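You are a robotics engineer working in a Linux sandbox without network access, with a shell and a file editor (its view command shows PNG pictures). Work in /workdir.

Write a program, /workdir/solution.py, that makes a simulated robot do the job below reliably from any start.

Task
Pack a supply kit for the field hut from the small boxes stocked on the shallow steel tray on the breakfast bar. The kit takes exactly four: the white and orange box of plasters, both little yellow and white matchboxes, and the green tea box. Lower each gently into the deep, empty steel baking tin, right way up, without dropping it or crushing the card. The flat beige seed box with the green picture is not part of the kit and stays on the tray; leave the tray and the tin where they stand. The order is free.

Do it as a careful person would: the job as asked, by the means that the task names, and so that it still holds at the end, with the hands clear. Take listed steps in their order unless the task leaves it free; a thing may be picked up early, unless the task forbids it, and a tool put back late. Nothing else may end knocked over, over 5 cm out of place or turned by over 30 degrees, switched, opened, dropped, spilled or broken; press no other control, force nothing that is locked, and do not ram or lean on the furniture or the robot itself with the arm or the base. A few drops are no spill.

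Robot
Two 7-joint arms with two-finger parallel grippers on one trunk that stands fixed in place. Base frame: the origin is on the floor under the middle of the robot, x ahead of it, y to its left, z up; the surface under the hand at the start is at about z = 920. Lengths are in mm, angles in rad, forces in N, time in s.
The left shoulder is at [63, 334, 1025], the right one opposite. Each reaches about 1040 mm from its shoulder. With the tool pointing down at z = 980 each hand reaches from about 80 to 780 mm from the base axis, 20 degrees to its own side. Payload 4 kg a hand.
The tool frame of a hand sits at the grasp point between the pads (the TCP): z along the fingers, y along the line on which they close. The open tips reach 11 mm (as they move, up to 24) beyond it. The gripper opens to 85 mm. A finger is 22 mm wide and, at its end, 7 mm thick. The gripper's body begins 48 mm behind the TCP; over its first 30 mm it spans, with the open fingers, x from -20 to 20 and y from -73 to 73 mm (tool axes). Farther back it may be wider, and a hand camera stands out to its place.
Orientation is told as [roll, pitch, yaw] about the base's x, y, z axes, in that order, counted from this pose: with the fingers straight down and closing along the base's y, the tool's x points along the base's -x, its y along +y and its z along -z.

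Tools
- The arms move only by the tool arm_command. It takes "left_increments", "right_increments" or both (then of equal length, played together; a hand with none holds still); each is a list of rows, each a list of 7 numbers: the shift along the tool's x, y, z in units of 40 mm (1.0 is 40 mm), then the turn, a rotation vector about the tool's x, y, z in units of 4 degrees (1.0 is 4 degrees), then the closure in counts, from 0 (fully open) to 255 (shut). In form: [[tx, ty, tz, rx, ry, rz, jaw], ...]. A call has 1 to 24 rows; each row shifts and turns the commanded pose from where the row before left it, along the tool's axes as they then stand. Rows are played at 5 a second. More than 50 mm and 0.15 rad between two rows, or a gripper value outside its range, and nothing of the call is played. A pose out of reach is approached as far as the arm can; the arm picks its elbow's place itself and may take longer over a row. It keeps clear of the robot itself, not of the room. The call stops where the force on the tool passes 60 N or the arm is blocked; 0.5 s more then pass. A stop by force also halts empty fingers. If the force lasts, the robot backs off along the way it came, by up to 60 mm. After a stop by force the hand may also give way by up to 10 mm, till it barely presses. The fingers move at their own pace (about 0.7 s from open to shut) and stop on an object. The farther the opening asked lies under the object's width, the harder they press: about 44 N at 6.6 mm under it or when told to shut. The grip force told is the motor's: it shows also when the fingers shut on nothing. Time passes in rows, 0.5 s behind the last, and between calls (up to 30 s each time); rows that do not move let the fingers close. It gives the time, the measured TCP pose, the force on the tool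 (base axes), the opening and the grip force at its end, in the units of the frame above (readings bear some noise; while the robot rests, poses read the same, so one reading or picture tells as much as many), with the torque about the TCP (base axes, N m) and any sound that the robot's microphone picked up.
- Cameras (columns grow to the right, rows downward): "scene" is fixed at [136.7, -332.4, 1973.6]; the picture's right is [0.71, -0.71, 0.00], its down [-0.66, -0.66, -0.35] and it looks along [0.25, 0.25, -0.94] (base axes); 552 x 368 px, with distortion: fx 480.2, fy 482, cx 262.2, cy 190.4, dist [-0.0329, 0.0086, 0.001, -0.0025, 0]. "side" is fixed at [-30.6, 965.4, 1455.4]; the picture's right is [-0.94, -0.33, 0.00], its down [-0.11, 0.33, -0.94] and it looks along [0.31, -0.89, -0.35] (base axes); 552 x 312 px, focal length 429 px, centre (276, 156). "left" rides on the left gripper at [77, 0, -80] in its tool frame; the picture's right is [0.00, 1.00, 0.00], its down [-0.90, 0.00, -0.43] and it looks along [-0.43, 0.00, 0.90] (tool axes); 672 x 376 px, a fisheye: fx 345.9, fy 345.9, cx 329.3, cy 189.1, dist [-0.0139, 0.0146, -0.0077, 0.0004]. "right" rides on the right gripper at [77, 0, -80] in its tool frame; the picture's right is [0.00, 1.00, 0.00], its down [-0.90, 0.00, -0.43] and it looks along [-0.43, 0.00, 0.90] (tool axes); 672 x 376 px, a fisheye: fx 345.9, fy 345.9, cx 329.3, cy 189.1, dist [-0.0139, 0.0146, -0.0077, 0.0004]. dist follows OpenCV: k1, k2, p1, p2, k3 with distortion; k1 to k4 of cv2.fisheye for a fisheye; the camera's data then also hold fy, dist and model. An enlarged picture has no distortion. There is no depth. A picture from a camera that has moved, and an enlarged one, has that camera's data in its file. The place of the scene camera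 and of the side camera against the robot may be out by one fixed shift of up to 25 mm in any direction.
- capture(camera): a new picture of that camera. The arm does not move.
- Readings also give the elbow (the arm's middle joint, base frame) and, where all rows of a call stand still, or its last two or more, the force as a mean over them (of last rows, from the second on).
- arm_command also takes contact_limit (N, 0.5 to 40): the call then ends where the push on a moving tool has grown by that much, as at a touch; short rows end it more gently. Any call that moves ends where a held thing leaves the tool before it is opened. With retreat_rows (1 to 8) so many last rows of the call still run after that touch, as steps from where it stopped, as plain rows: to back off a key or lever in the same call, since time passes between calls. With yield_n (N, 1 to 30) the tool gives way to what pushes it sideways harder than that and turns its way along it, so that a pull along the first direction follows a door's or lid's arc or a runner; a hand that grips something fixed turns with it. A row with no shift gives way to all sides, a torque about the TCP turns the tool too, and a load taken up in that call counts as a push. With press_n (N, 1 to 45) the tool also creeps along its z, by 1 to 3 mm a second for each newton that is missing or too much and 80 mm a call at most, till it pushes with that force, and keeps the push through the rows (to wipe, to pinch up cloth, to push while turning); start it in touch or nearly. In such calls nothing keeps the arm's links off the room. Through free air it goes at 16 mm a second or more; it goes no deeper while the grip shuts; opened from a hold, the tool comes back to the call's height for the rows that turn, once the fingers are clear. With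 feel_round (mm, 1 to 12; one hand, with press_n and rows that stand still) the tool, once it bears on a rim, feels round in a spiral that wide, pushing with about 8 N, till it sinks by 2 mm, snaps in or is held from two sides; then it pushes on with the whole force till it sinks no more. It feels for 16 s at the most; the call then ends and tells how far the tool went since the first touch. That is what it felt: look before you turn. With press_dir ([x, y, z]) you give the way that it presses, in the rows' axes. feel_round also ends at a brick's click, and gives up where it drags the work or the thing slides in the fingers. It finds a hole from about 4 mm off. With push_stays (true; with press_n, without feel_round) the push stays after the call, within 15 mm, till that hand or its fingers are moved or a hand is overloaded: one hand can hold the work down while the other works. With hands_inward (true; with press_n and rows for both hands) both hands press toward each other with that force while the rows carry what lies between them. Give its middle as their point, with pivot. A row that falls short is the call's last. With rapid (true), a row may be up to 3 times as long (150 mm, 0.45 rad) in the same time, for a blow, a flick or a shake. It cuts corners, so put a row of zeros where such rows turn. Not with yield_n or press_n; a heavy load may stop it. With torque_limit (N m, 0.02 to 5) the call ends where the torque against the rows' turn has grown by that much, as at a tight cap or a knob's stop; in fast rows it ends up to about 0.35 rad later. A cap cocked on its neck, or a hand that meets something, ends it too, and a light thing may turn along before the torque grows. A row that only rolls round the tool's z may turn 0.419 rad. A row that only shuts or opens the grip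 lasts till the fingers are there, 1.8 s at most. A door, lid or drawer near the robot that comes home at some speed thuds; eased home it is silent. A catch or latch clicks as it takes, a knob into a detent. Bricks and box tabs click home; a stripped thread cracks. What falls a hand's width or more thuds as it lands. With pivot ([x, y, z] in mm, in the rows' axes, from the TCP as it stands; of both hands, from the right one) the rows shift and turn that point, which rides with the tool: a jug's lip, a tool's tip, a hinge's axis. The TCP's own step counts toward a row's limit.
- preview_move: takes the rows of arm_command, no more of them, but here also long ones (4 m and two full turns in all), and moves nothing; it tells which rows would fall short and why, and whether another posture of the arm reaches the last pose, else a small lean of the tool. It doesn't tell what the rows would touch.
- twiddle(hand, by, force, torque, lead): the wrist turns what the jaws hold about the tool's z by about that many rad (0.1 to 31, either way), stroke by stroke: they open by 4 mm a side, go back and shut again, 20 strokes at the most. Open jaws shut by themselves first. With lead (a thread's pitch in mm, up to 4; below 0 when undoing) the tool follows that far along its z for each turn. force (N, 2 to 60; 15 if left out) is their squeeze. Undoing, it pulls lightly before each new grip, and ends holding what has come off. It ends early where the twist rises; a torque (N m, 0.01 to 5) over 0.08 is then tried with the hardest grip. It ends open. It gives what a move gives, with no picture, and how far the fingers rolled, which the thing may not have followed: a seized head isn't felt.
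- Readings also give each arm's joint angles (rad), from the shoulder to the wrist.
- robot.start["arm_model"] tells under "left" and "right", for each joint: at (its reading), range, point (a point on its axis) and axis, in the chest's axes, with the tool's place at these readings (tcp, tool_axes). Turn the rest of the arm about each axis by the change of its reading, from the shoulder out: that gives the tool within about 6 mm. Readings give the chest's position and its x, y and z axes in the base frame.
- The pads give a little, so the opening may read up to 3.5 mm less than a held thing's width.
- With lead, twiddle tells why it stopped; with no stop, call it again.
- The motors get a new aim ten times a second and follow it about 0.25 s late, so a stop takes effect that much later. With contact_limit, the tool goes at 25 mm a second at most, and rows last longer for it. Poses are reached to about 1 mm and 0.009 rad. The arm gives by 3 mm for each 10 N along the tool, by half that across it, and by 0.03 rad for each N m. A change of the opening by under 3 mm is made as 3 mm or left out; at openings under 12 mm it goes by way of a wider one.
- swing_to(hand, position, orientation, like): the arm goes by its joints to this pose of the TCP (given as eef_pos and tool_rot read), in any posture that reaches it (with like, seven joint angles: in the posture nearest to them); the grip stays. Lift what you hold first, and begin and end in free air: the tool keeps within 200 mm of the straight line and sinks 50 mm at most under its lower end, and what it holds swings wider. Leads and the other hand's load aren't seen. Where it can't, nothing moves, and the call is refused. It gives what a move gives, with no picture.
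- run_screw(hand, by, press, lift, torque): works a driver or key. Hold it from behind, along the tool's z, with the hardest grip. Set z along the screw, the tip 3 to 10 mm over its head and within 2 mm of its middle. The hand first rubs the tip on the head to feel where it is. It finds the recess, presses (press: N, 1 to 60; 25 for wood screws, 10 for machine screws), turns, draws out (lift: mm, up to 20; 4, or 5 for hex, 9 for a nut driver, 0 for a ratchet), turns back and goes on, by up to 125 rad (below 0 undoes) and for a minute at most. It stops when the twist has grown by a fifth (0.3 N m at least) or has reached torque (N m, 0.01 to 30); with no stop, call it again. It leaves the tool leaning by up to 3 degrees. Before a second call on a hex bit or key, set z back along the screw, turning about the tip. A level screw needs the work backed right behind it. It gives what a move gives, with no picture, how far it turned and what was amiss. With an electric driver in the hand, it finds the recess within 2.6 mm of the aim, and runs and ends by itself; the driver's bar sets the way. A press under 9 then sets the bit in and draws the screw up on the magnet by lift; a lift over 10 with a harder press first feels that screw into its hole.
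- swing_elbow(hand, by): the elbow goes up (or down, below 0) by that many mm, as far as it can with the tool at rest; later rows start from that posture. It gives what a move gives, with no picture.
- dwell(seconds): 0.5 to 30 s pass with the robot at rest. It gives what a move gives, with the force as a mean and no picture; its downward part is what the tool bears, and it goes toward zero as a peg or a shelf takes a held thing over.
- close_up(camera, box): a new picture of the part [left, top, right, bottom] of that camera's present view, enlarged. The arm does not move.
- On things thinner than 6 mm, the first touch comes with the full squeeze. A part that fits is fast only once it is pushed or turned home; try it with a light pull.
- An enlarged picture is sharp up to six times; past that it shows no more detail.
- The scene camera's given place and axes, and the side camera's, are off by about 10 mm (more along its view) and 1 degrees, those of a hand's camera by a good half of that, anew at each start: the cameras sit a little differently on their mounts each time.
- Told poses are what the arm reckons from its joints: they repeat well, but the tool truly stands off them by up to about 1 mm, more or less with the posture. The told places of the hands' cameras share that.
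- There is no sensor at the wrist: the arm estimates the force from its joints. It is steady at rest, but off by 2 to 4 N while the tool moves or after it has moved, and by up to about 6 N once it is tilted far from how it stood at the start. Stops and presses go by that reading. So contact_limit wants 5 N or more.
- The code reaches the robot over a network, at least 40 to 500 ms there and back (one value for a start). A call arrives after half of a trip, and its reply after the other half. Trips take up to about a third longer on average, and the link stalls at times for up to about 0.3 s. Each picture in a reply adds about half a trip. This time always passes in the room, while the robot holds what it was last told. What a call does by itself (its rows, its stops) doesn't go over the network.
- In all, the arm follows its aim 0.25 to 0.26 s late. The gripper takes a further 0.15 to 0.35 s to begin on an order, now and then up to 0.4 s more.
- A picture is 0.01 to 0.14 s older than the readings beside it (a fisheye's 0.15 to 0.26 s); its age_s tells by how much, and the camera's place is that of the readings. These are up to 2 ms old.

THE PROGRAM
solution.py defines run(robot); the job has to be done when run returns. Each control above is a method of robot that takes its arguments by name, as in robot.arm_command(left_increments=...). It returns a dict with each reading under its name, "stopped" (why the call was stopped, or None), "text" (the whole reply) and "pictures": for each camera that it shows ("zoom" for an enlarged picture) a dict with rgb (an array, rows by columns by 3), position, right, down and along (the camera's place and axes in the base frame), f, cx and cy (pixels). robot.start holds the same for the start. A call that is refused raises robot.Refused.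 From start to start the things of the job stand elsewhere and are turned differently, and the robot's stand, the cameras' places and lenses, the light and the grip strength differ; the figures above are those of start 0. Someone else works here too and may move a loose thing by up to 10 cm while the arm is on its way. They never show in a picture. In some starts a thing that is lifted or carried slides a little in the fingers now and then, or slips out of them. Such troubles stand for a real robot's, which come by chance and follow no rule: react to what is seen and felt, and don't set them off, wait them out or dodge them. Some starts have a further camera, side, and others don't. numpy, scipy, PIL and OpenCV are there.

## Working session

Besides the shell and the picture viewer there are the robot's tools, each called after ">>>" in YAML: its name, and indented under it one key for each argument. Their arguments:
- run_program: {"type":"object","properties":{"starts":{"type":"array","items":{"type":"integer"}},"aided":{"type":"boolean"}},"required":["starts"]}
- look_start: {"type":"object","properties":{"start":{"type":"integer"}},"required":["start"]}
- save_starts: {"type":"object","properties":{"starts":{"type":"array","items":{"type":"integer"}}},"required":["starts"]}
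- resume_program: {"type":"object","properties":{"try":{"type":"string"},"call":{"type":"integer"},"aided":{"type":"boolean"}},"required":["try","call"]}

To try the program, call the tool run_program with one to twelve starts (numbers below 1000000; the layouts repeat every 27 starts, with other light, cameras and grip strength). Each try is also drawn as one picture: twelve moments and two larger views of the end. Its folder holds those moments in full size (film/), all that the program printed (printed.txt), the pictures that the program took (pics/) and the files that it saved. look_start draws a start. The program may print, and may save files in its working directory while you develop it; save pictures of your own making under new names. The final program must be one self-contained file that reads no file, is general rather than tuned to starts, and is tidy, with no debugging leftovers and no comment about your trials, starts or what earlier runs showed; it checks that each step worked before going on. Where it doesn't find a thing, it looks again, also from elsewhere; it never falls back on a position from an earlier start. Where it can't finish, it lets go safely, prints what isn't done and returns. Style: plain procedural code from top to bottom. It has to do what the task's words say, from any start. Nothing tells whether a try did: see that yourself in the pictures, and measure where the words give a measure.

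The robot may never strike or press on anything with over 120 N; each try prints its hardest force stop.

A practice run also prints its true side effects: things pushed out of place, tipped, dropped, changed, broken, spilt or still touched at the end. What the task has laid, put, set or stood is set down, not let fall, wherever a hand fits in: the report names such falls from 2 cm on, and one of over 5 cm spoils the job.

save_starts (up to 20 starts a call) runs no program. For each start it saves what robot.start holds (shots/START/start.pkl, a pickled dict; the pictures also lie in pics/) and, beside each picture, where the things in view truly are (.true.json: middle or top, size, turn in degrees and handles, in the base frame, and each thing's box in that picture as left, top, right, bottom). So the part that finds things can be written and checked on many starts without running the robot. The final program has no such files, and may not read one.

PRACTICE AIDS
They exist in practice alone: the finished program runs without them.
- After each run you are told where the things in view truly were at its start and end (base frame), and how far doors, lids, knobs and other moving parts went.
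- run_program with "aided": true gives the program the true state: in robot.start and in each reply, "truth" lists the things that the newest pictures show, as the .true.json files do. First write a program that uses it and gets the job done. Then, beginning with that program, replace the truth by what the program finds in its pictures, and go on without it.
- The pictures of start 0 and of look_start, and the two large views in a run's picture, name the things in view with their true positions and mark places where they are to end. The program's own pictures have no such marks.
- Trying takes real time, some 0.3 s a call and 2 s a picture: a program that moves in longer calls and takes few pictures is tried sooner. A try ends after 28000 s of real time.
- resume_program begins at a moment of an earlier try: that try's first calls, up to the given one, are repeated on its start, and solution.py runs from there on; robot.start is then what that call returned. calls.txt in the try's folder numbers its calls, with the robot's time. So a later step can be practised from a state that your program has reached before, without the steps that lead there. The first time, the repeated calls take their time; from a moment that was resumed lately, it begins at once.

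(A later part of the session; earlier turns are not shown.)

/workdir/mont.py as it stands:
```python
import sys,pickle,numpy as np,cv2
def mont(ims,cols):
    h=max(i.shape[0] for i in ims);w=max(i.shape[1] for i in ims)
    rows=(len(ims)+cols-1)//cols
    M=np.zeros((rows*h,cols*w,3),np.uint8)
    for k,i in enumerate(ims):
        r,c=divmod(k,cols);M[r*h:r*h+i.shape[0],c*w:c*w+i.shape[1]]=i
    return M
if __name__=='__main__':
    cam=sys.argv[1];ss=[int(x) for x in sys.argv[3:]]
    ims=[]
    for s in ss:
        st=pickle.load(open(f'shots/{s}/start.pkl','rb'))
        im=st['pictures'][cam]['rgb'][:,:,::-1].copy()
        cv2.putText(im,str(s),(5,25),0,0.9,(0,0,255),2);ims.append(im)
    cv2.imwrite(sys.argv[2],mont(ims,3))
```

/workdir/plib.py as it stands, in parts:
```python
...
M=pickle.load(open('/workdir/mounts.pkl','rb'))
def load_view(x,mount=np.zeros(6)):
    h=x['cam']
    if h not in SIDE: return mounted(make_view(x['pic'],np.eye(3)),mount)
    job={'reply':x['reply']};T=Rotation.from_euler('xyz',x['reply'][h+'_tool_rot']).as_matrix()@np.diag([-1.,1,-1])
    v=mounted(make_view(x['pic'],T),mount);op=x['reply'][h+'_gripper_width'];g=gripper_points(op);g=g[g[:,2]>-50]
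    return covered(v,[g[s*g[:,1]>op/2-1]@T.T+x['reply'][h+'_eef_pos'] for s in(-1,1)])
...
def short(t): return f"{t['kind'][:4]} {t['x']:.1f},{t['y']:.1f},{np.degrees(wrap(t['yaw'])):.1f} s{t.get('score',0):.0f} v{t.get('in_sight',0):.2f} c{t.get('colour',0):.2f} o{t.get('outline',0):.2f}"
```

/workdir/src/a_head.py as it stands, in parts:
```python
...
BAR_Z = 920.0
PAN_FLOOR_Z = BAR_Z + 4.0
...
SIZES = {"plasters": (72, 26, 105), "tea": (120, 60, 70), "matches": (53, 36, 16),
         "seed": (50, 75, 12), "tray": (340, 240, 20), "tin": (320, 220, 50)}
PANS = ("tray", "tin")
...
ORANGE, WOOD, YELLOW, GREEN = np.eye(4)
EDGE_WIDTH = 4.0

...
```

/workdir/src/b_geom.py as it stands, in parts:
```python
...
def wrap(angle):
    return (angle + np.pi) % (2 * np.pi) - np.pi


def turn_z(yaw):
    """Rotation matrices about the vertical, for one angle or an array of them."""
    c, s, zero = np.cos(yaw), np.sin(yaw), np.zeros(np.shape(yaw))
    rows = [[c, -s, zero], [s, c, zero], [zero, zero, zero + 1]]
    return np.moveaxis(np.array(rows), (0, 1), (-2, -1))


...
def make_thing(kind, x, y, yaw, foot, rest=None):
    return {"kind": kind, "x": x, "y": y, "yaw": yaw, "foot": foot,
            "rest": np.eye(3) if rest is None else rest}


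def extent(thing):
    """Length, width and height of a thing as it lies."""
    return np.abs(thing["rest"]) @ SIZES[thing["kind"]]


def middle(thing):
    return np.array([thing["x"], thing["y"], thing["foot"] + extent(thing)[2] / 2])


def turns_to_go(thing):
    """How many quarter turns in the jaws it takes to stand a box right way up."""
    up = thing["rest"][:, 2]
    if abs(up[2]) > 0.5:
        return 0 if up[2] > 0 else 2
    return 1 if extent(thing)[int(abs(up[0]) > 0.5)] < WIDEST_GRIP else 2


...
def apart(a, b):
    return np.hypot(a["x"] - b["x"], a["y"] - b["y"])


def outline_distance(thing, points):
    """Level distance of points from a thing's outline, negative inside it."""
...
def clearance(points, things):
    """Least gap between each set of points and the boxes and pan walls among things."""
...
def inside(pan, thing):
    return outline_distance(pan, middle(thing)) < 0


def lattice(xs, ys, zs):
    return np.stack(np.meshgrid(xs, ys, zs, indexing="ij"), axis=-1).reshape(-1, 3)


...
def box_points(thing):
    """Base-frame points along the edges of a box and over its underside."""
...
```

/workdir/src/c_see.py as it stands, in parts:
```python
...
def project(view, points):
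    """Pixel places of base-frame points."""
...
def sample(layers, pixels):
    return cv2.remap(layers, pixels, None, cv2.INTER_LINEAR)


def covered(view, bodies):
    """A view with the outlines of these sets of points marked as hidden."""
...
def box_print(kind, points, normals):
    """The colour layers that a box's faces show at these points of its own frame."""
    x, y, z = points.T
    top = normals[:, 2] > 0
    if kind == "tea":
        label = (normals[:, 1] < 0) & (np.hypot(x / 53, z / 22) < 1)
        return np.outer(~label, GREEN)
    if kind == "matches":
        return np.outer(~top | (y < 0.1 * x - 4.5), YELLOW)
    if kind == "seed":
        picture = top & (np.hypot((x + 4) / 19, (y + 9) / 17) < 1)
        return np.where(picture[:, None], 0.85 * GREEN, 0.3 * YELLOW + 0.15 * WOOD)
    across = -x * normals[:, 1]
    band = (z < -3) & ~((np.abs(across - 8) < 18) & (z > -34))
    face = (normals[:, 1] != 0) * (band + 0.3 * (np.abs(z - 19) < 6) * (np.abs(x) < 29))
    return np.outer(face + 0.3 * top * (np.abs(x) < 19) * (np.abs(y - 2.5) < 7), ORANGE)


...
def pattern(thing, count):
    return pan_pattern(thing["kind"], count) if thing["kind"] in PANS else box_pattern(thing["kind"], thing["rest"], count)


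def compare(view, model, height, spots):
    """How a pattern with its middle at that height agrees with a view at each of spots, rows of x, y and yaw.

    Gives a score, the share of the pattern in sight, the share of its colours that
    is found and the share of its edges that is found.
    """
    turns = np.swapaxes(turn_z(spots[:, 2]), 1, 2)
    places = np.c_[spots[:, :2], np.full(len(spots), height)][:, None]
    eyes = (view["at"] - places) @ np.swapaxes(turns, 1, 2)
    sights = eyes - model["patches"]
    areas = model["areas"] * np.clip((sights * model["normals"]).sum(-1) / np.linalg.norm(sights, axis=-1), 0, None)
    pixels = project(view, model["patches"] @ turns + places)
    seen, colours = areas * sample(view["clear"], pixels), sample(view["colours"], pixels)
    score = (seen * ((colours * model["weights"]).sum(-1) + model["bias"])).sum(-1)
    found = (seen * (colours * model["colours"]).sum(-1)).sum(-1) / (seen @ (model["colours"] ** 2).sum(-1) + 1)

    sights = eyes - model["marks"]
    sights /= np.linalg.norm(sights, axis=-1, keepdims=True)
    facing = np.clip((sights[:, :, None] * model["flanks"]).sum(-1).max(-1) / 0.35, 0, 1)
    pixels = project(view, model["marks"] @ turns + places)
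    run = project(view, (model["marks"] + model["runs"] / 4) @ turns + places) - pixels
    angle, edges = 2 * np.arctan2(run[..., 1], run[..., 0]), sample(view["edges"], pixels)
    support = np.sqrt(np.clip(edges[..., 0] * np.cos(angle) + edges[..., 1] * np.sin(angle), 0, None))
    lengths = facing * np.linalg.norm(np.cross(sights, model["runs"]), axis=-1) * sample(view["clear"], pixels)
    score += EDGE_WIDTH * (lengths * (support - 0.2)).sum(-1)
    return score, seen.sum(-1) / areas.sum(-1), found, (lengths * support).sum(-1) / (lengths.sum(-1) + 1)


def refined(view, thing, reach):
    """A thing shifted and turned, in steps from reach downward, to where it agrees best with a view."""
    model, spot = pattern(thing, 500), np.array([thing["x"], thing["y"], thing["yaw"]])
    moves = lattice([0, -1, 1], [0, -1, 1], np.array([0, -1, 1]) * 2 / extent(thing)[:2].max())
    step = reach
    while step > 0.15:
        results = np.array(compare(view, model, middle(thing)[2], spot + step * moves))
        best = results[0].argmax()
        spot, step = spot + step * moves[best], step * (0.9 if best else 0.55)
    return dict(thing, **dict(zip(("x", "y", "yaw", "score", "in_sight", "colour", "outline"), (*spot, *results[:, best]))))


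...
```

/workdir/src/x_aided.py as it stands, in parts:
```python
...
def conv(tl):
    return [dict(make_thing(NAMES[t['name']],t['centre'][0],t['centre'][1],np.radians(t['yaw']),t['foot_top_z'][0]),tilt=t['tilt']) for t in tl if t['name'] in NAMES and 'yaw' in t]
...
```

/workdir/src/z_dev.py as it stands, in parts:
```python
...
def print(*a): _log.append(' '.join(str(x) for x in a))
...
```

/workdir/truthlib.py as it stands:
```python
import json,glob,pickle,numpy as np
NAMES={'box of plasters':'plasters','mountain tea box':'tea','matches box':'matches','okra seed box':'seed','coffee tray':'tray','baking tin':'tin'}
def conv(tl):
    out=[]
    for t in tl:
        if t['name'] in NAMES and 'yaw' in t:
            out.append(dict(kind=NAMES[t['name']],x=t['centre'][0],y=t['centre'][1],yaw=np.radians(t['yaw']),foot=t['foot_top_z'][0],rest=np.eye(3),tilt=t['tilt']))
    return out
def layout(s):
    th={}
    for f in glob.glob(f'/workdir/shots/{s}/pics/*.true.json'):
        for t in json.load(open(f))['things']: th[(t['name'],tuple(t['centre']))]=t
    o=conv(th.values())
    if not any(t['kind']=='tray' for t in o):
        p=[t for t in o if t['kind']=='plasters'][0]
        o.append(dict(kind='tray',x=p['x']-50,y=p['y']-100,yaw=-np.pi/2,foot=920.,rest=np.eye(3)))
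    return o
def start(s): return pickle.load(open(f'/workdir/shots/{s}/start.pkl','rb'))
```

```bash
cd /workdir && python3 - <<'E'
s=open('src/c_see.py').read()
s=s[:s.index('def refined(')]
s=s.replace("""        return np.outer(~label, GREEN)""","""        brand = (normals[:, 1] < 0) & (np.abs(x) < 19) & (z > 22)
        return np.outer(~label * (1 - 0.3 * brand), GREEN)""")
s=s.replace("""    seen, colours = areas * sample(view["clear"], pixels), sample(view["colours"], pixels)
""","""    seen, colours = areas * model.get("open_patches", 1) * sample(view["clear"], pixels), sample(view["colours"], pixels)
""")
s=s.replace("""    lengths = facing * np.linalg.norm(np.cross(sights, model["runs"]), axis=-1) * sample(view["clear"], pixels)
""","""    lengths = facing * np.linalg.norm(np.cross(sights, model["runs"]), axis=-1)
    lengths *= model.get("open_marks", 1) * sample(view["clear"], pixels)
""")
s+='''def spot_of(thing):
    return np.array([thing["x"], thing["y"], thing["yaw"]])


def unhidden_pattern(view, thing, others):
    """A thing's pattern with a note of the parts that no other thing hides from the camera."""
    model = pattern(thing, 500)
    for name in ("patches", "marks"):
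        points = model[name] @ turn_z(thing["yaw"]).T + middle(thing)
        rays = (view["at"] - points) / np.linalg.norm(view["at"] - points, axis=1, keepdims=True)
        model["open_" + name] = clearance(points[:, None] + np.arange(6, 180, 6)[:, None] * rays[:, None], others) > 0
    return model


def refined(view, thing, others, step):
    """A thing shifted and turned, in ever smaller steps, to where it agrees best with a view."""
    model, spot = unhidden_pattern(view, thing, others), spot_of(thing)
    moves = lattice([0, -1, 1], [0, -1, 1], np.array([0, -1, 1]) * 2 / extent(thing)[:2].max())
    for _ in range(40):
        results = np.array(compare(view, model, middle(thing)[2], spot + step * moves))
        best = results[0].argmax()
        spot, step = spot + step * moves[best], step if best else step / 2
        if step < 0.2:
            break
    return dict(thing, **dict(zip(("x", "y", "yaw", "score", "in_sight", "colour", "outline"), (*spot, *results[:, best]))))


def best_fit(view, thing, others, spots, step):
    """The best fit of a thing that starts from one of spots, which lie step apart."""
    model = pattern(thing, 120)
    scores = np.concatenate([compare(view, model, middle(thing)[2], part)[0]
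                             for part in np.array_split(spots, len(spots) // 500 + 1)])
    fits = []
    for _ in range(3):
        x, y, yaw = best = spots[scores.argmax()]
        fits.append(refined(view, dict(thing, x=x, y=y, yaw=yaw), others, step / 2))
        scores[(np.hypot(*(spots - best)[:, :2].T) < 1.5 * step) & (np.abs(wrap(spots[:, 2] - yaw)) < 0.4)] = -np.inf
    return max(fits, key=lambda fit: fit["score"])


def around(thing, reach, step, turns):
    offsets = np.arange(-reach, reach + 1, step)
    return spot_of(thing) + lattice(offsets, offsets, np.radians(turns))


def search_box(view, box, others, rests):
    """The best fit of a box anywhere on or near the pans, lying in one of these ways."""
    pans = [other for other in others if other["kind"] in PANS]
    unexplained = covered(view, [box_points(other) for other in others if other["kind"] not in PANS])
    key = unexplained["clear"] * (view["colours"] @ KEY_COLOURS[box["kind"]]).astype(np.float32)
    step = max(SIZES[box["kind"]]) / 11
    corners = np.array([middle(pan) for pan in pans])
    places = lattice(*[np.arange(corners[:, k].min() - 320, corners[:, k].max() + 320, step) for k in (0, 1)], [0])
    places = places[np.min([outline_distance(pan, places) for pan in pans], axis=0) < 150]
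    view = covered(view, [box_points(other) for other in others if other["kind"] == box["kind"]])
    fits = []
    for rest in rests:
        trial = dict(box, rest=rest, foot=PAN_FLOOR_Z)
        probes = lattice([-2 * step, 0, 2 * step], [-2 * step, 0, 2 * step], PAN_FLOOR_Z + extent(trial)[2] * np.array([0.2, 0.6, 1]))
        likely = places[np.argsort(-sample(key, project(view, places[:, None] + probes)).sum(axis=1))[:100]]
        spots = (likely[:, None] + lattice([0], [0], np.radians(np.arange(0, 360, 15)))).reshape(-1, 3)
        fit = best_fit(view, trial, others, spots, step)
        if not any(inside(pan, fit) for pan in pans):
            fit = refined(view, dict(fit, foot=BAR_Z), others, 2)
        fits.append(fit)
    return max(fits, key=lambda fit: fit["score"] * (1 - 0.03 * turns_to_go(fit)))


def search_pans(view):
    """The pans that a view shows; the tray is the one with printed boxes in it."""
    spots = lattice(np.arange(280, 900, 24), np.arange(-620, 621, 24), np.radians(np.arange(0, 180, 10)))
    spots = spots[sample(view["clear"], project(view, np.c_[spots[:, :2], np.full(len(spots), BAR_Z)][:, None]))[:, 0] > 0]
    pans = []
    while len(pans) < 2 and len(spots):
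        pan = best_fit(view, make_thing("tin", 0, 0, 0, BAR_Z), [], spots, 24)
        floor = lattice(np.arange(-140, 141, 7), np.arange(-90, 91, 7), [0]) @ turn_z(pan["yaw"]).T + middle(pan)
        pan["stock"] = (sample(view["colours"], project(view, floor[None])) @ (YELLOW + GREEN) > 0.6).mean()
        pans.append(refined(view, dict(pan, kind="tray"), [], 12) if pan["stock"] > 0.03 else pan)
        spots = spots[outline_distance(pan, spots) > 90]
    return pans


'''
open('src/c_see.py','w').write(s)
s=open('src/a_head.py').read()
s=s.replace("EDGE_WIDTH =",'KEY_COLOURS = {"tea": GREEN, "plasters": ORANGE, "matches": YELLOW, "seed": GREEN}\nEDGE_WIDTH =')
open('src/a_head.py','w').write(s)
E
cat > t2.py <<'E'
from plib import *
L=[]
for d in sorted(glob.glob('runs/00[567]_*')):
    x=pickle.load(open(d+'/views.pkl','rb'))[0];L.append((d[5:],x,layout(int(d.split('start')[1])%27)))
for s in range(40): L.append((f'shot{s}',dict(cam='scene',pic=start(s)['pictures']['scene']),layout(s)))
for name,x,th in L[int(sys.argv[1])::2]:
    t0=time.time();v=load_view(x);P=search_pans(v);line=name.ljust(12)
    for p in P:
        t=min([t for t in th if t['kind'] in PANS],key=lambda t:apart(t,p))
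        line+=f" | {p['kind']}{'' if p['kind']==t['kind'] else ' WRONG'} e{apart(t,p):.0f} a{np.degrees(abs(wrap(2*(p['yaw']-t['yaw'])))/2):.0f} s{p['score']:.0f} v{p['in_sight']:.2f} c{p['colour']:.2f} o{p['outline']:.2f} k{p['stock']:.2f}"
    print(line,'%.1fs'%(time.time()-t0))
E
export OMP_NUM_THREADS=1; (python3 t2.py 0 > o1.txt & python3 t2.py 1 >o2.txt; wait); cat o1.txt o2.txt | sort
```

```text
005_start0   | tin e23 a1 s8628 v0.90 c0.78 o0.77 k0.00 | tray e19 a1 s7681 v1.00 c0.67 o0.46 k0.23 1.1s
005_start1   | tin e19 a0 s8130 v1.00 c0.65 o0.62 k0.00 | tray e18 a1 s10941 v1.00 c0.88 o0.53 k0.21 0.9s
006_start11  | tin e14 a1 s9120 v1.00 c0.75 o0.70 k0.00 | tray e9 a1 s11168 v1.00 c0.92 o0.65 k0.14 0.9s
006_start12  | tin e23 a2 s7386 v1.00 c0.62 o0.65 k0.00 | tray e22 a0 s8647 v1.00 c0.67 o0.68 k0.13 0.9s
006_start16  | tin e13 a1 s9403 v1.00 c0.72 o0.70 k0.00 | tray e22 a1 s8565 v1.00 c0.68 o0.66 k0.20 1.1s
006_start2   | tin e27 a1 s8574 v1.00 c0.71 o0.66 k0.00 | tray e33 a1 s8448 v1.00 c0.63 o0.55 k0.19 1.0s
006_start20  | tin e13 a1 s9951 v1.00 c0.80 o0.67 k0.00 | tray e16 a0 s10931 v1.00 c0.87 o0.58 k0.19 1.0s
006_start22  | tin e20 a0 s10096 v1.00 c0.81 o0.67 k0.00 | tray e21 a0 s10035 v1.00 c0.78 o0.54 k0.17 1.1s
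006_start3   | tin e38 a1 s8592 v1.00 c0.71 o0.65 k0.00 | tray e33 a1 s8699 v0.89 c0.79 o0.64 k0.17 0.9s
006_start6   | tin e6 a1 s9967 v1.00 c0.76 o0.73 k0.00 | tray e2 a1 s10018 v1.00 c0.78 o0.64 k0.22 1.0s
006_start7   | tin e12 a0 s9440 v1.00 c0.76 o0.66 k0.00 | tray e12 a0 s8984 v1.00 c0.68 o0.59 k0.20 1.1s
006_start9   | tin e14 a1 s12453 v1.00 c0.99 o0.77 k0.00 | tray e14 a0 s11011 v1.00 c0.98 o0.60 k0.25 1.1s
007_start27  | tin e4 a4 s8068 v1.00 c0.68 o0.58 k0.00 | tray e17 a2 s8883 v1.00 c0.68 o0.65 k0.22 0.9s
007_start30  | tin e32 a1 s8736 v1.00 c0.72 o0.70 k0.00 | tray e29 a0 s12710 v1.00 c0.96 o0.70 k0.20 1.1s
007_start31  | tin e32 a1 s10059 v1.00 c0.84 o0.67 k0.00 | tray e32 a1 s10210 v1.00 c0.76 o0.63 k0.18 1.1s
007_start34  | tin e34 a0 s11284 v1.00 c0.93 o0.80 k0.00 | tray e29 a0 s10514 v1.00 c0.79 o0.61 k0.19 1.0s
007_start35  | tin e26 a1 s10786 v1.00 c0.87 o0.64 k0.00 | tray e26 a1 s8633 v1.00 c0.67 o0.65 k0.22 1.1s
007_start38  | tin e19 a0 s9638 v1.00 c0.79 o0.75 k0.00 | tray e22 a0 s10017 v1.00 c0.83 o0.67 k0.15 0.9s
007_start40  | tin e18 a1 s11807 v1.00 c0.96 o0.73 k0.00 | tray e22 a1 s10744 v1.00 c0.94 o0.61 k0.26 1.1s
007_start41  | tin e12 a1 s8380 v1.00 c0.66 o0.70 k0.00 | tray e11 a0 s11701 v1.00 c0.91 o0.62 k0.19 1.2s
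007_start44  | tin e2 a1 s7748 v1.00 c0.66 o0.70 k0.00 | tray e4 a0 s8909 v1.00 c0.68 o0.67 k0.12 1.1s
007_start48  | tray e7 a0 s10163 v1.00 c0.87 o0.65 k0.14 | tin e11 a1 s6239 v0.73 c0.68 o0.75 k0.00 1.0s
007_start49  | tin e17 a1 s11368 v1.00 c0.95 o0.71 k0.00 | tray e13 a1 s11155 v1.00 c0.91 o0.61 k0.22 1.0s
007_start52  | tin e19 a0 s10967 v1.00 c0.86 o0.78 k0.00 | tray e19 a1 s12304 v1.00 c0.95 o0.65 k0.19 1.1s
shot0        | tin e22 a1 s5869 v0.89 c0.54 o0.56 k0.00 | tray e20 a0 s6962 v1.00 c0.59 o0.48 k0.23 1.0s
shot1        | tin e19 a0 s8124 v1.00 c0.66 o0.59 k0.00 | tray e18 a1 s11211 v1.00 c0.90 o0.54 k0.21 0.9s
shot10       | tin e15 a0 s9577 v1.00 c0.78 o0.61 k0.00 | tray e17 a1 s10127 v1.00 c0.82 o0.54 k0.20 1.0s
shot11       | tin e13 a1 s8519 v1.00 c0.70 o0.67 k0.00 | tray e9 a1 s11353 v1.00 c0.93 o0.66 k0.15 0.9s
shot12       | tin e28 a3 s6897 v1.00 c0.58 o0.60 k0.00 | tray e22 a0 s8888 v1.00 c0.70 o0.68 k0.14 0.8s
shot13       | tin e9 a0 s10221 v1.00 c0.87 o0.66 k0.00 | tray e6 a0 s11058 v0.95 c0.97 o0.52 k0.22 0.8s
shot14       | tray e7 a0 s11153 v1.00 c0.90 o0.64 k0.22 | tin e11 a1 s7648 v0.99 c0.61 o0.63 k0.00 1.0s
shot15       | tin e23 a0 s9737 v1.00 c0.76 o0.68 k0.00 | tray e29 a0 s6862 v1.00 c0.54 o0.53 k0.24 1.0s
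shot16       | tin e13 a1 s9465 v1.00 c0.73 o0.70 k0.00 | tray e22 a1 s8707 v1.00 c0.69 o0.67 k0.20 1.1s
shot17       | tin e29 a0 s7771 v1.00 c0.68 o0.54 k0.00 | tray e19 a0 s9876 v1.00 c0.72 o0.67 k0.18 0.9s
shot18       | tin e16 a0 s11695 v1.00 c0.94 o0.71 k0.00 | tray e14 a0 s10941 v1.00 c0.93 o0.60 k0.24 1.1s
shot19       | tin e23 a0 s8714 v1.00 c0.71 o0.57 k0.00 | tray e24 a0 s10355 v1.00 c0.81 o0.60 k0.18 1.0s
shot2        | tin e26 a0 s7113 v1.00 c0.59 o0.59 k0.00 | tray e33 a1 s8486 v1.00 c0.63 o0.56 k0.19 1.0s
shot20       | tin e12 a1 s8472 v1.00 c0.70 o0.55 k0.00 | tray e16 a1 s11245 v1.00 c0.90 o0.57 k0.19 1.0s
shot21       | tray e25 a1 s11343 v1.00 c0.91 o0.60 k0.17 | tin e26 a0 s8411 v1.00 c0.67 o0.71 k0.00 1.1s
shot22       | tin e20 a1 s10141 v1.00 c0.82 o0.66 k0.00 | tray e21 a1 s10181 v1.00 c0.80 o0.54 k0.17 1.0s
shot23       | tin e22 a0 s9368 v1.00 c0.73 o0.67 k0.00 | tray e13 a0 s9021 v1.00 c0.73 o0.60 k0.24 1.0s
shot24       | tin e13 a1 s10544 v1.00 c0.86 o0.79 k0.00 | tray e9 a1 s10956 v0.94 c0.94 o0.61 k0.20 0.9s
shot25       | tin e31 a0 s9625 v1.00 c0.82 o0.63 k0.00 | tray e29 a0 s12118 v1.00 c0.95 o0.60 k0.20 1.0s
shot26       | tin e20 a1 s9946 v1.00 c0.80 o0.66 k0.00 | tray e19 a1 s12325 v1.00 c0.94 o0.67 k0.18 1.0s
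shot27       | tray e15 a0 s6965 v1.00 c0.54 o0.51 k0.19 | tin e15 a2 s5313 v1.00 c0.46 o0.44 k0.00 0.9s
shot28       | tray e7 a1 s10174 v1.00 c0.84 o0.60 k0.14 | tin e16 a0 s3986 v1.00 c0.34 o0.43 k0.00 1.0s
shot29       | tin e19 a1 s7059 v1.00 c0.59 o0.58 k0.00 | tray e13 a0 s7734 v1.00 c0.60 o0.60 k0.13 1.0s
shot3        | tin e39 a2 s8196 v1.00 c0.68 o0.60 k0.00 | tray e34 a1 s8832 v0.89 c0.81 o0.64 k0.17 0.8s
shot30       | tin e32 a1 s8629 v1.00 c0.72 o0.67 k0.00 | tray e29 a0 s12729 v1.00 c0.96 o0.70 k0.20 1.0s
shot31       | tin e32 a1 s10102 v1.00 c0.85 o0.66 k0.00 | tray e32 a1 s10193 v1.00 c0.76 o0.63 k0.18 1.1s
shot32       | tray e21 a0 s9884 v1.00 c0.83 o0.52 k0.12 | tin e19 a0 s7100 v1.00 c0.64 o0.59 k0.00 1.0s
shot33       | tin e20 a2 s11533 v1.00 c0.93 o0.77 k0.00 | tray e18 a1 s10174 v0.88 c0.95 o0.63 k0.21 0.9s
shot34       | tin e34 a0 s11246 v1.00 c0.92 o0.80 k0.00 | tray e29 a1 s10499 v1.00 c0.79 o0.61 k0.18 1.0s
shot35       | tin e26 a1 s10866 v1.00 c0.88 o0.65 k0.00 | tray e26 a1 s8457 v1.00 c0.67 o0.61 k0.22 1.0s
shot36       | tin e12 a1 s11363 v1.00 c0.91 o0.79 k0.00 | tray e19 a1 s12288 v1.00 c0.98 o0.63 k0.19 1.1s
shot37       | tin e29 a0 s11584 v1.00 c0.91 o0.76 k0.00 | tray e31 a0 s11342 v1.00 c0.96 o0.58 k0.21 1.0s
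shot38       | tin e19 a0 s8439 v1.00 c0.71 o0.64 k0.00 | tray e21 a0 s10236 v1.00 c0.86 o0.68 k0.15 0.9s
shot39       | tin e19 a1 s10122 v1.00 c0.87 o0.60 k0.00 | tray e22 a0 s11123 v1.00 c0.86 o0.58 k0.17 1.0s
shot4        | tin e31 a0 s10678 v1.00 c0.89 o0.75 k0.00 | tray e33 a0 s10230 v1.00 c0.76 o0.66 k0.20 1.0s
shot5        | tin e17 a0 s9932 v1.00 c0.81 o0.62 k0.00 | tray e18 a1 s10116 v1.00 c0.78 o0.60 k0.22 1.1s
shot6        | tin e6 a1 s9979 v1.00 c0.78 o0.71 k0.00 | tray e2 a1 s10049 v1.00 c0.79 o0.63 k0.21 0.9s
shot7        | tin e12 a0 s9514 v1.00 c0.76 o0.68 k0.00 | tray e11 a0 s9032 v1.00 c0.68 o0.59 k0.20 1.1s
shot8        | tin e11 a0 s11761 v1.00 c0.96 o0.78 k0.00 | tray e10 a1 s7331 v0.94 c0.62 o0.54 k0.21 0.7s
shot9        | tin e14 a1 s12477 v1.00 c1.00 o0.77 k0.00 | tray e14 a0 s10984 v1.00 c0.98 o0.60 k0.25 1.1s
```

```bash
cd /workdir && cat > t3.py <<'E'
from plib import *
rng=np.random.default_rng(0);R=[];T=0;n=0
for d in sorted(glob.glob('runs/00[57]_*'))[int(sys.argv[1])::2]:
    lay=layout(int(d.split('start')[1])%27);pans=[t for t in lay if t['kind'] in PANS]
    for i,x in enumerate(pickle.load(open(d+'/views.pkl','rb'))):
        h=x['cam']
        if (d,h) not in M or x['reply'][h+'_grasp_force']>2 or (i>2 and rng.random()<.5): continue
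        v=load_view(x,M[d,h] if i>2 else np.zeros(6));th=[t for t in conv(x['truth']) if t['kind'] not in PANS]
        for k in ('tea','plasters','matches','seed'):
            T_=[t for t in th if t['kind']==k];others=[t for t in th if t['kind']!=k]+pans
            for _ in range(len(T_)+1):
                t0=time.time();f=search_box(v,make_thing(k,0,0,0,924),others,[np.eye(3)]);T+=time.time()-t0;n+=1
                t=min(T_,key=lambda t:apart(t,f)) if T_ else None
                hit=t is not None and apart(t,f)<(12 if i>2 else 25)
                R.append(dict(d=d,n=x['n'],i=i,fit=f,hit=hit,left=[(t,refined(v,t,others,2)) for t in T_] if not hit else []))
                if not hit: break
                T_=[u for u in T_ if u is not t];others=others+[f]
pickle.dump(R,open(f'R{sys.argv[1]}.pkl','wb'));print(T/n)
E
cat > t3s.py <<'E'
from plib import *
R=sum([pickle.load(open(f'R{i}.pkl','rb')) for i in(0,1)],[])
for k in ('tea','plasters','matches','seed'):
    for hit in(True,False):
        a=np.array([[r['fit'][q] for q in('in_sight','colour','outline','score')] for r in R if r['fit']['kind']==k and r['hit']==hit and r['fit']['in_sight']>.6]);print(k,hit,len(a))
        if len(a):
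          for j,n in list(enumerate(['sight','colour','outline','score']))[1:]: print('   ',n,np.percentile(a[:,j],[0,2,10,50,90,98,100]))
    for r in R:
        f=r['fit']
        if f['kind']==k and not r['hit']:
            if f['in_sight']>.6 and f['colour']>.4 and f['outline']>.42: print('  FP',r['d'],r['n'],short(f))
            for t,g in r['left']:
                if g['in_sight']>.6 and g['score']>f['score']-50: print('  MISS',r['d'],r['n'],short(f),'|',short(g))
E
export OMP_NUM_THREADS=1; (python3 t3.py 0 & python3 t3.py 1; wait); python3 t3s.py
```

```text
0.19339558279327074
0.19281780792891615
tea True 60
    colour [0.81 0.82 0.84 0.94 1.   1.   1.  ]
    outline [0.38 0.43 0.46 0.68 0.8  0.84 0.86]
    score [1661.38 2043.12 2259.59 3171.34 4306.96 4539.04 4768.03]
tea False 4
    colour [0.81 0.81 0.83 0.9  0.97 0.99 0.99]
    outline [0.31 0.31 0.33 0.41 0.49 0.51 0.51]
    score [ 853.99  902.53 1096.7  2233.58 4532.93 5125.66 5273.84]
  FP runs/007_start27 80 tea 441.0,-348.2,161.4 s5274 v0.99 c0.99 o0.46
  MISS runs/007_start27 80 tea 441.0,-348.2,161.4 s5274 v0.99 c0.99 o0.46 | tea 443.8,-362.8,161.5 s5703 v0.98 c0.99 o0.78
  FP runs/007_start40 80 tea 590.0,-359.7,-106.6 s2804 v1.00 c0.87 o0.51
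  MISS runs/007_start40 80 tea 590.0,-359.7,-106.6 s2804 v1.00 c0.87 o0.51 | tea 586.0,-349.2,-105.5 s3103 v1.00 c0.89 o0.55
  MISS runs/007_start49 13 tea 721.7,97.9,87.1 s1265 v0.50 c0.85 o0.32 | tea 707.8,99.2,-89.8 s1392 v0.64 c0.81 o0.72
plasters True 31
    colour [0.58 0.6  0.68 0.85 1.27 1.49 1.73]
    outline [0.43 0.44 0.49 0.61 0.71 0.72 0.72]
    score [102.54 113.15 151.04 313.77 628.42 683.03 686.96]
plasters False 28
    colour [0.   0.   0.   0.25 0.95 2.13 3.21]
    outline [0.15 0.15 0.16 0.35 0.45 0.56 0.6 ]
    score [-302.87 -267.48 -162.01   41.9   117.12  264.41  277.06]
  MISS runs/007_start27 64 plas 430.5,233.5,33.1 s28 v0.17 c0.00 o0.38 | plas 436.2,180.0,-90.0 s321 v1.00 c0.66 o0.72
  MISS runs/007_start27 83 plas 418.0,-450.8,-104.5 s21 v1.00 c0.03 o0.34 | plas 443.2,-474.2,71.6 s73 v1.00 c0.34 o0.50
  FP runs/007_start40 28 plas 202.2,340.2,-21.2 s147 v0.74 c0.47 o0.45
  MISS runs/007_start40 82 plas 190.3,263.0,-74.1 s130 v0.12 c0.89 o0.34 | plas 513.2,-255.2,164.4 s123 v1.00 c0.68 o0.62
  MISS runs/007_start44 7 plas 612.5,150.8,-89.1 s96 v1.00 c1.20 o0.38 | plas 642.0,179.0,-90.4 s101 v0.79 c0.66 o0.56
  MISS runs/007_start44 27 plas 598.8,215.5,179.8 s73 v1.00 c0.26 o0.39 | plas 642.5,176.2,-88.8 s646 v1.00 c0.89 o0.66
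  MISS runs/007_start44 82 plas 511.7,-233.7,-21.2 s33 v1.00 c0.23 o0.32 | plas 518.0,-202.0,-15.0 s117 v1.00 c0.65 o0.64
  MISS runs/007_start49 8 plas 698.1,236.6,54.0 s9 v0.95 c0.42 o0.29 | plas 711.5,279.2,-89.6 s239 v0.73 c0.80 o0.48
  MISS runs/007_start49 86 plas 563.2,-138.1,-22.1 s-112 v1.00 c0.32 o0.25 | plas 595.5,-111.0,3.4 s82 v1.00 c0.65 o0.63
  MISS runs/005_start1 8 plas 283.9,385.7,-18.8 s-29 v0.74 c0.00 o0.18 | plas 578.2,280.0,-90.4 s209 v1.00 c0.46 o0.58
  MISS runs/007_start30 10 plas 323.9,323.1,-93.9 s30 v0.00 c0.00 o0.73 | plas 642.0,184.2,-90.8 s246 v0.93 c0.38 o0.65
  MISS runs/007_start30 85 plas 433.0,-269.8,119.5 s38 v1.00 c0.13 o0.37 | plas 396.8,-264.0,-62.0 s55 v1.00 c0.48 o0.49
  MISS runs/007_start38 29 plas 877.5,374.0,177.7 s419 v0.27 c0.97 o0.51 | plas 759.8,180.5,-90.4 s531 v1.00 c0.83 o0.61
  MISS runs/007_start38 61 plas 900.5,408.7,177.7 s254 v0.64 c1.06 o0.38 | plas 759.5,180.8,-90.4 s520 v1.00 c0.80 o0.57
  MISS runs/007_start52 13 plas 684.8,384.4,-89.1 s88 v0.01 c0.97 o0.61 | plas 639.5,338.0,-90.4 s323 v0.61 c0.75 o0.57
  MISS runs/007_start52 39 plas 761.3,505.2,-5.9 s376 v0.35 c0.97 o0.50 | plas 643.5,336.5,-90.0 s622 v1.00 c0.73 o0.68
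  MISS runs/007_start52 79 plas 673.2,340.0,112.9 s13 v0.42 c0.00 o0.24 | plas 643.2,336.0,-89.6 s200 v0.93 c0.61 o0.61
matches True 138
    colour [0.68 0.83 0.87 0.95 0.99 0.99 1.  ]
    outline [0.31 0.53 0.62 0.73 0.8  0.82 0.84]
    score [ 176.57  427.69  548.57  709.36  859.6   935.   1028.93]
matches False 16
    colour [0.01 0.01 0.02 0.26 0.4  0.72 0.86]
    outline [0.18 0.2  0.25 0.28 0.42 0.6  0.64]
    score [-799.14 -786.71 -739.98 -514.23 -253.47  354.88  602.3 ]
  FP runs/007_start30 5 matc 535.7,159.3,-92.0 s602 v1.00 c0.86 o0.64
  MISS runs/007_start30 5 matc 535.7,159.3,-92.0 s602 v1.00 c0.86 o0.64 | matc 535.8,159.2,-91.6 s603 v1.00 c0.86 o0.64
seed True 65
    colour [0.49 0.59 0.74 0.91 1.04 1.09 1.1 ]
    outline [0.59 0.6  0.64 0.74 0.81 0.83 0.84]
    score [ 559.68  571.92  771.84 1410.72 1598.18 1688.19 1721.24]
seed False 29
    colour [0.38 0.39 0.48 0.86 1.02 1.18 1.26]
    outline [0.12 0.14 0.18 0.35 0.45 0.59 0.69]
    score [-189.39 -127.39   35.78  430.47  893.98 1157.19 1229.25]
  MISS runs/005_start0 29 seed 501.1,32.0,-89.0 s246 v0.52 c0.90 o0.09 | seed 336.2,-20.5,-89.6 s344 v0.73 c0.41 o0.68
  MISS runs/007_start27 47 seed 503.6,33.1,-0.3 s56 v0.69 c0.59 o0.12 | seed 335.8,-20.0,-90.0 s375 v1.00 c0.34 o0.69
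  MISS runs/007_start31 13 seed 531.5,78.5,72.7 s440 v0.53 c0.83 o0.32 | seed 542.2,71.0,-90.4 s827 v0.72 c0.83 o0.81
  FP runs/007_start35 6 seed 524.2,-7.2,-93.3 s705 v0.82 c0.84 o0.45
  MISS runs/007_start35 13 seed 378.4,38.4,-104.0 s-1 v0.37 c0.27 o0.28 | seed 423.0,29.5,-90.0 s385 v0.92 c0.39 o0.70
  FP runs/007_start49 5 seed 695.9,36.9,179.7 s462 v0.61 c0.77 o0.51
  FP runs/007_start49 48 seed 734.4,36.7,-89.7 s178 v0.62 c0.49 o0.45
  FP runs/007_start34 6 seed 543.4,106.7,-89.3 s1229 v1.00 c0.90 o0.69<string>:404: RuntimeWarning: invalid value encountered in divide
```

```bash
cd /workdir && python3 - <<'E'
s=open('src/c_see.py').read()
a=s.index('def search_box(');b=s.index('def search_pans(')
s=s[:a]+'''def tracked(view, thing, others):
    return best_fit(view, thing, others, around(thing, 8, 4, [-5, 0, 5]), 4)


def search_box(view, box, others, rests):
    """The best fit of a box anywhere round its last place, lying in one of these ways."""
    key = KEY_COLOURS[box["kind"]]
    view = covered(view, [box_points(other) for other in others if KEY_COLOURS.get(other["kind"]) is key])
    layer = (view["clear"] * (view["colours"] @ key)).astype(np.float32)
    step = max(SIZES[box["kind"]]) // 12 + 1
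    places = around(box, 190, step, [0]) * [1, 1, 0]
    fits = []
    for rest in rests:
        trial = dict(box, rest=rest, foot=PAN_FLOOR_Z)
        heights = PAN_FLOOR_Z + extent(trial)[2] * np.array([0.2, 0.6, 1])
        probes = project(view, places[:, None] + lattice([-2 * step, 0, 2 * step], [-2 * step, 0, 2 * step], heights))
        likely = places[np.argsort(-sample(layer, probes).sum(axis=1))[:200]]
        spots = (likely[:, None] + lattice([0], [0], np.radians(np.arange(0, 360, 15)))).reshape(-1, 3)
        fit = best_fit(view, trial, others, spots, step)
        if not any(inside(other, fit) for other in others if other["kind"] in PANS):
            fit["foot"] = BAR_Z
        fits.append(tracked(view, fit, others))
    return max(fits, key=lambda fit: fit["score"] * (1 - 0.03 * turns_to_go(fit)))


'''+s[b:]
s=s.replace("""    scores = np.concatenate([compare(view, model, middle(thing)[2], part)[0]
                             for part in np.array_split(spots, len(spots) // 500 + 1)])
""","""    scores, in_sight = np.hstack([compare(view, model, middle(thing)[2], part)[:2]
                                  for part in np.array_split(spots, len(spots) // 500 + 1)])
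    scores[in_sight < 0.3] = -np.inf
""")
s=s.replace("seen.sum(-1) / areas.sum(-1)","seen.sum(-1) / (areas.sum(-1) + 1)")
open('src/c_see.py','w').write(s)
s=open('t3.py').read()
s=s.replace("make_thing(k,0,0,0,924)","make_thing(k,c['x'],c['y'],0,924)").replace("                t0=time.time();","                c=min(pans,key=lambda p:apart(p,T_[0]) if T_ else np.hypot(*(middle(p)-v['at'])[:2]));t0=time.time();")
s=s.replace("for k in ('tea'","if i==1: continue\n        for k in ('tea'")
open('t3.py','w').write(s)
E
export OMP_NUM_THREADS=1; (python3 t3.py 0 & python3 t3.py 1; wait); python3 t3s.py
cat > t4.py <<'E'
from plib import *
rng=np.random.default_rng(0);R=[]
for d in sorted(glob.glob('runs/00[567]_*'))[int(sys.argv[1])::2]:
    if d=='runs/006_start2': continue
    lay=layout(int(d.split('start')[1])%27);pans=[t for t in lay if t['kind'] in PANS]
    V=pickle.load(open(d+'/views.pkl','rb'))
    for i,x in enumerate(V):
        h=x['cam']
        if h=='scene' or (d,h) not in M or x['reply'][h+'_grasp_force']<2: continue
        t=min([t for t in conv(V[i-1]['truth']) if t['kind'] not in PANS],key=lambda t:np.hypot(*(middle(t)-V[i-1]['reply'][h+'_eef_pos'])[:2]))
        for stage in (3,2,1):
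            y=V[i-stage];v=load_view(y,M[d,h]);others=[o for o in conv(y['truth']) if o['kind'] not in PANS and apart(o,t)>5]+pans
            e=rng.normal(size=3)*[2,2,.03];f=tracked(v,dict(t,x=t['x']+e[0],y=t['y']+e[1],yaw=t['yaw']+e[2]),others)
            R.append((t['kind'],stage,True,apart(f,t),np.degrees(abs(wrap(f['yaw']-t['yaw']))),f['in_sight'],f['colour'],f['outline'],f['score'],d,y['n']))
            if stage>1:
              for _ in range(3):
                a=rng.uniform(0,6.3);r=rng.uniform(15,80);f=tracked(v,dict(t,x=t['x']+r*np.cos(a),y=t['y']+r*np.sin(a),yaw=t['yaw']+rng.normal()*.15),others)
                if apart(f,t)>5 and not any(o['kind']==t['kind'] and apart(o,f)<30 for o in others): R.append((t['kind'],stage,False,apart(f,t),0,f['in_sight'],f['colour'],f['outline'],f['score'],d,y['n']))
pickle.dump(R,open(f'Q{sys.argv[1]}.pkl','wb'))
E
cat > t4s.py <<'E'
from plib import *
R=sum([pickle.load(open(f'Q{i}.pkl','rb')) for i in(0,1)],[])
for k in ('tea','plasters','matches'):
  for st in(3,2,1):
    a=np.array([r[3:9] for r in R if r[:3]==(k,st,True)]);print(k,st,len(a),*[n+str(np.percentile(a[:,j],[0,50,100])) for j,n in enumerate('eavco')])
  for r in sorted([r for r in R if r[0]==k and not r[2] and r[5]>.5 and r[6]>.2],key=lambda r:-r[7])[:7]: print('    null',r[1],np.array(r[3:9]),r[9:])
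E
(python3 t4.py 0 & python3 t4.py 1; wait); python3 t4s.py
```

```text
0.29173112474928153
0.291561568451819
tea True 49
    colour [0.81 0.81 0.83 0.92 0.99 1.   1.  ]
    outline [0.43 0.45 0.46 0.69 0.82 0.84 0.87]
    score [1388.88 1989.44 2205.54 3031.5  4003.09 4401.6  4426.67]
tea False 3
    colour [0.87 0.88 0.89 0.95 0.99 0.99 0.99]
    outline [0.32 0.33 0.35 0.46 0.5  0.5  0.51]
    score [2037.1  2067.77 2190.48 2803.98 4831.02 5236.43 5337.78]
  FP runs/007_start27 80 tea 441.2,-348.3,161.7 s5338 v1.00 c0.99 o0.46
  MISS runs/007_start27 80 tea 441.2,-348.3,161.7 s5338 v1.00 c0.99 o0.46 | tea 443.8,-362.8,161.5 s5703 v0.98 c0.99 o0.78
  MISS runs/007_start40 51 tea 504.4,25.2,-21.9 s1349 v0.59 c0.87 o0.17 | tea 511.8,47.8,-89.8 s1608 v0.80 c0.88 o0.55
  FP runs/007_start40 80 tea 590.0,-359.6,-106.8 s2804 v1.00 c0.87 o0.51
  MISS runs/007_start40 80 tea 590.0,-359.6,-106.8 s2804 v1.00 c0.87 o0.51 | tea 586.0,-349.2,-105.5 s3103 v1.00 c0.89 o0.55
  MISS runs/007_start41 52 tea 564.3,34.2,-89.6 s2037 v0.77 c0.95 o0.32 | tea 564.0,50.2,-89.8 s2223 v0.81 c0.92 o0.70
plasters True 32
    colour [0.43 0.43 0.6  0.83 1.01 1.29 1.31]
    outline [0.4  0.45 0.5  0.63 0.72 0.72 0.72]
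    score [114.5  114.71 153.77 317.78 665.73 703.55 724.01]
plasters False 28
    colour [0.   0.   0.   0.   0.2  0.79 0.98]
    outline [0.17 0.21 0.28 0.39 0.49 0.52 0.53]
    score [-95.56 -60.2   -0.72  57.04 120.85 141.04 153.71]
  MISS runs/005_start0 8 plas 431.5,225.5,178.0 s123 v1.00 c0.00 o0.45 | plas 437.5,181.8,-90.0 s128 v1.00 c1.66 o0.41
  MISS runs/005_start0 10 plas 404.2,125.6,95.0 s85 v0.31 c0.86 o0.27 | plas 438.0,180.5,-89.6 s132 v0.93 c1.53 o0.46
  MISS runs/005_start0 41 plas 469.5,-505.7,-76.1 s129 v0.43 c0.00 o0.45 | plas 448.0,-482.0,-104.8 s238 v0.79 c0.58 o0.53
  MISS runs/007_start27 64 plas 430.6,233.7,-146.8 s27 v0.16 c0.00 o0.38 | plas 436.2,180.0,-90.0 s321 v1.00 c0.66 o0.72
  MISS runs/007_start27 68 plas 402.2,120.6,90.9 s152 v0.40 c0.94 o0.38 | plas 435.5,179.8,-90.0 s205 v0.95 c0.82 o0.57
  MISS runs/007_start27 83 plas 409.5,-437.2,75.8 s54 v1.00 c0.00 o0.43 | plas 443.2,-474.2,71.6 s73 v1.00 c0.34 o0.50
  MISS runs/007_start44 7 plas 610.1,150.1,-93.1 s100 v1.00 c0.62 o0.39 | plas 642.0,179.0,-90.4 s101 v0.79 c0.66 o0.56
  MISS runs/007_start44 82 plas 511.3,-233.3,-21.7 s33 v1.00 c0.32 o0.32 | plas 518.0,-202.0,-15.0 s117 v1.00 c0.65 o0.64
  MISS runs/007_start49 13 plas 723.3,251.6,41.6 s58 v0.35 c0.00 o0.35 | plas 707.2,279.5,-90.0 s306 v0.67 c0.85 o0.57
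  MISS runs/007_start49 86 plas 534.6,-125.6,151.8 s-22 v1.00 c0.00 o0.25 | plas 595.5,-111.0,3.4 s82 v1.00 c0.65 o0.63
  MISS runs/007_start30 85 plas 425.6,-301.2,-148.1 s76 v0.99 c0.00 o0.42 | plas 396.8,-264.0,-62.0 s55 v1.00 c0.48 o0.49
  MISS runs/007_start38 48 plas 941.8,128.2,40.6 s-96 v1.00 c0.00 o0.17 | plas 759.2,181.5,-90.0 s384 v0.85 c0.19 o0.65
  MISS runs/007_start41 71 plas 531.3,203.9,91.2 s88 v0.33 c0.90 o0.46 | plas 564.2,230.2,-89.6 s203 v0.90 c0.68 o0.63
  MISS runs/007_start52 13 plas 663.6,353.4,45.9 s34 v0.33 c0.00 o0.30 | plas 639.5,338.0,-90.4 s323 v0.61 c0.75 o0.57
  MISS runs/007_start52 19 plas 579.5,342.0,-105.6 s39 v0.53 c0.89 o0.36 | plas 640.2,338.0,-91.6 s294 v0.88 c0.86 o0.43
  MISS runs/007_start52 79 plas 609.6,280.2,-22.1 s-255 v0.35 c0.49 o0.19 | plas 643.2,336.0,-89.6 s200 v0.93 c0.61 o0.61
  MISS runs/007_start52 91 plas 569.4,-172.4,-30.9 s40 v1.00 c0.12 o0.43 | plas 564.0,-146.5,148.4 s229 v1.00 c0.93 o0.69
matches True 113
    colour [0.77 0.84 0.88 0.95 0.99 1.   1.  ]
    outline [0.55 0.59 0.64 0.73 0.8  0.83 0.85]
    score [ 476.88  506.43  561.68  704.08  879.97  946.84 1024.04]
matches False 18
    colour [0.   0.07 0.23 0.32 0.36 0.39 0.4 ]
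    outline [0.18 0.2  0.25 0.31 0.4  0.47 0.48]
    score [-527.97 -509.97 -470.16 -372.69 -319.47 -294.27 -292.52]
  MISS runs/005_start0 60 matc 174.4,-87.3,2.4 s7 v0.00 c0.00 o0.37 | matc 466.0,-290.0,-108.0 s715 v1.00 c0.95 o0.77
  MISS runs/007_start27 24 matc 275.5,-45.5,-86.6 s0 v0.00 c0.00 o0.00 | matc 397.8,-434.8,-107.5 s812 v1.00 c0.95 o0.77
  MISS runs/007_start31 24 matc 545.9,64.9,-112.4 s0 v0.00 c0.00 o0.00 | matc 702.5,-314.0,-99.5 s704 v1.00 c0.98 o0.78
  MISS runs/007_start35 26 matc 400.3,52.4,124.6 s2 v0.00 c0.21 o0.32 | matc 533.2,-374.5,-87.0 s836 v1.00 c0.96 o0.74
  MISS runs/007_start49 28 matc 718.5,58.0,83.0 s0 v0.00 c0.00 o0.00 | matc 596.2,-165.8,-177.5 s553 v1.00 c0.98 o0.63
  MISS runs/005_start1 64 matc 476.5,60.0,-98.9 s0 v0.00 c0.00 o0.00 | matc 363.2,-300.8,-89.0 s577 v1.00 c0.98 o0.71
  FP runs/007_start30 10 matc 562.3,-16.2,90.1 s-374 v0.92 c0.40 o0.45
  MISS runs/007_start30 25 matc 485.4,-27.1,104.2 s49 v0.00 c0.00 o0.48 | matc 467.5,-345.5,-60.0 s812 v1.00 c0.95 o0.73
  MISS runs/007_start34 26 matc 497.2,90.1,139.1 s0 v0.00 c0.00 o0.00 | matc 679.0,-290.2,-79.0 s606 v1.00 c0.94 o0.71
seed True 58
    colour [0.34 0.4  0.68 0.89 0.97 1.   1.04]
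    outline [0.59 0.6  0.66 0.75 0.81 0.83 0.84]
    score [ 375.05  407.5   718.82 1346.85 1553.09 1651.72 1691.7 ]
seed False 3
    colour [0.49 0.51 0.59 0.98 1.22 1.27 1.28]
    outline [0.16 0.16 0.16 0.17 0.31 0.34 0.34]
    score [-47.47 -36.25   8.66 233.21 468.53 515.59 527.36]
  MISS runs/005_start0 29 seed 353.7,-32.8,0.3 s232 v0.44 c0.63 o0.46 | seed 336.2,-20.5,-89.6 s344 v0.73 c0.41 o0.68
tea 3 20 e[ 0.05  0.67 14.3 ] a[0.   0.15 0.46] v[0.54 1.   1.  ] c[0.55 0.92 0.99] o[0.3  0.75 0.83]
tea 2 20 e[ 0.1   0.47 22.64] a[0.01 0.16 0.49] v[0.1 1.  1. ] c[0.68 0.93 1.  ] o[0.04 0.73 0.82]
tea 1 20 e[ 0.11  0.98 17.23] a[0.01 0.23 0.58] v[0.66 0.73 0.83] c[0.85 0.92 0.99] o[0.33 0.66 0.8 ]
    null 3 [   9.03    0.      1.      0.87    0.65 2766.65] ('runs/007_start31', 43)
    null 2 [   6.71    0.      1.      0.87    0.65 2777.95] ('runs/007_start52', 60)
    null 2 [  12.01    0.      0.99    0.78    0.63 1727.57] ('runs/007_start49', 50)
    null 2 [  24.2     0.      0.71    0.87    0.62 1839.11] ('runs/007_start49', 50)
    null 2 [  10.99    0.      0.92    0.85    0.62 2176.73] ('runs/007_start38', 48)
    null 3 [  17.8     0.      1.      0.78    0.61 1745.17] ('runs/006_start12', 30)
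    null 3 [  17.48    0.      0.82    0.98    0.6  3150.4 ] ('runs/006_start9', 27)
plasters 3 14 e[ 0.16  0.81 23.8 ] a[0.02 0.14 5.02] v[0.39 1.   1.  ] c[0.   0.49 0.86] o[0.27 0.71 0.76]
plasters 2 14 e[0.28 1.07 7.14] a[0.01 0.15 4.42] v[0. 1. 1.] c[0.   0.68 1.07] o[0.   0.62 0.73]
plasters 1 14 e[0.48 2.06 7.7 ] a[0.03 0.24 1.37] v[0.72 0.89 1.  ] c[0.57 0.8  1.93] o[0.5  0.6  0.67]
    null 3 [ 12.2    0.     1.     0.44   0.59 186.61] ('runs/007_start35', 65)
    null 2 [  5.53   0.     1.     0.51   0.58 192.28] ('runs/006_start9', 11)
    null 2 [ 17.41   0.     1.     0.27   0.53 121.87] ('runs/007_start35', 67)
    null 3 [21.92  0.    1.    0.38  0.5  19.68] ('runs/006_start20', 9)
    null 2 [ 26.41   0.     0.88   0.45   0.5  -37.91] ('runs/007_start41', 69)
    null 2 [ 12.1    0.     1.     0.52   0.47 130.04] ('runs/007_start52', 77)
    null 2 [29.39  0.    0.91  0.37  0.46 63.36] ('runs/007_start35', 67)
matches 3 37 e[ 0.03  0.39 20.88] a[ 0.    0.19 34.36] v[0.17 1.   1.  ] c[0.   0.97 1.  ] o[0.12 0.8  0.85]
matches 2 37 e[ 0.07  0.28 14.38] a[0.01 0.23 7.76] v[0. 1. 1.] c[0.   0.97 1.  ] o[0.   0.77 0.84]
matches 1 37 e[0.03 0.34 2.35] a[0.02 0.2  1.83] v[0.86 1.   1.  ] c[0.9  0.97 1.  ] o[0.51 0.71 0.81]
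    null 3 [  33.58    0.      1.      0.36    0.53 -223.37] ('runs/007_start30', 10)
    null 3 [  34.44    0.      1.      0.36    0.47 -234.8 ] ('runs/007_start35', 11)
    null 3 [  33.76    0.      1.      0.34    0.47 -236.39] ('runs/007_start40', 10)
    null 2 [36.32  0.    0.71  0.33  0.46 -9.71] ('runs/006_start6', 54)
    null 3 [  35.25    0.      1.      0.34    0.45 -222.66] ('runs/007_start27', 9)
    null 2 [36.08  0.    0.68  0.36  0.45 27.42] ('runs/007_start31', 28)
    null 2 [  46.2     0.      0.92    0.27    0.41 -449.58] ('runs/007_start41', 13)
```

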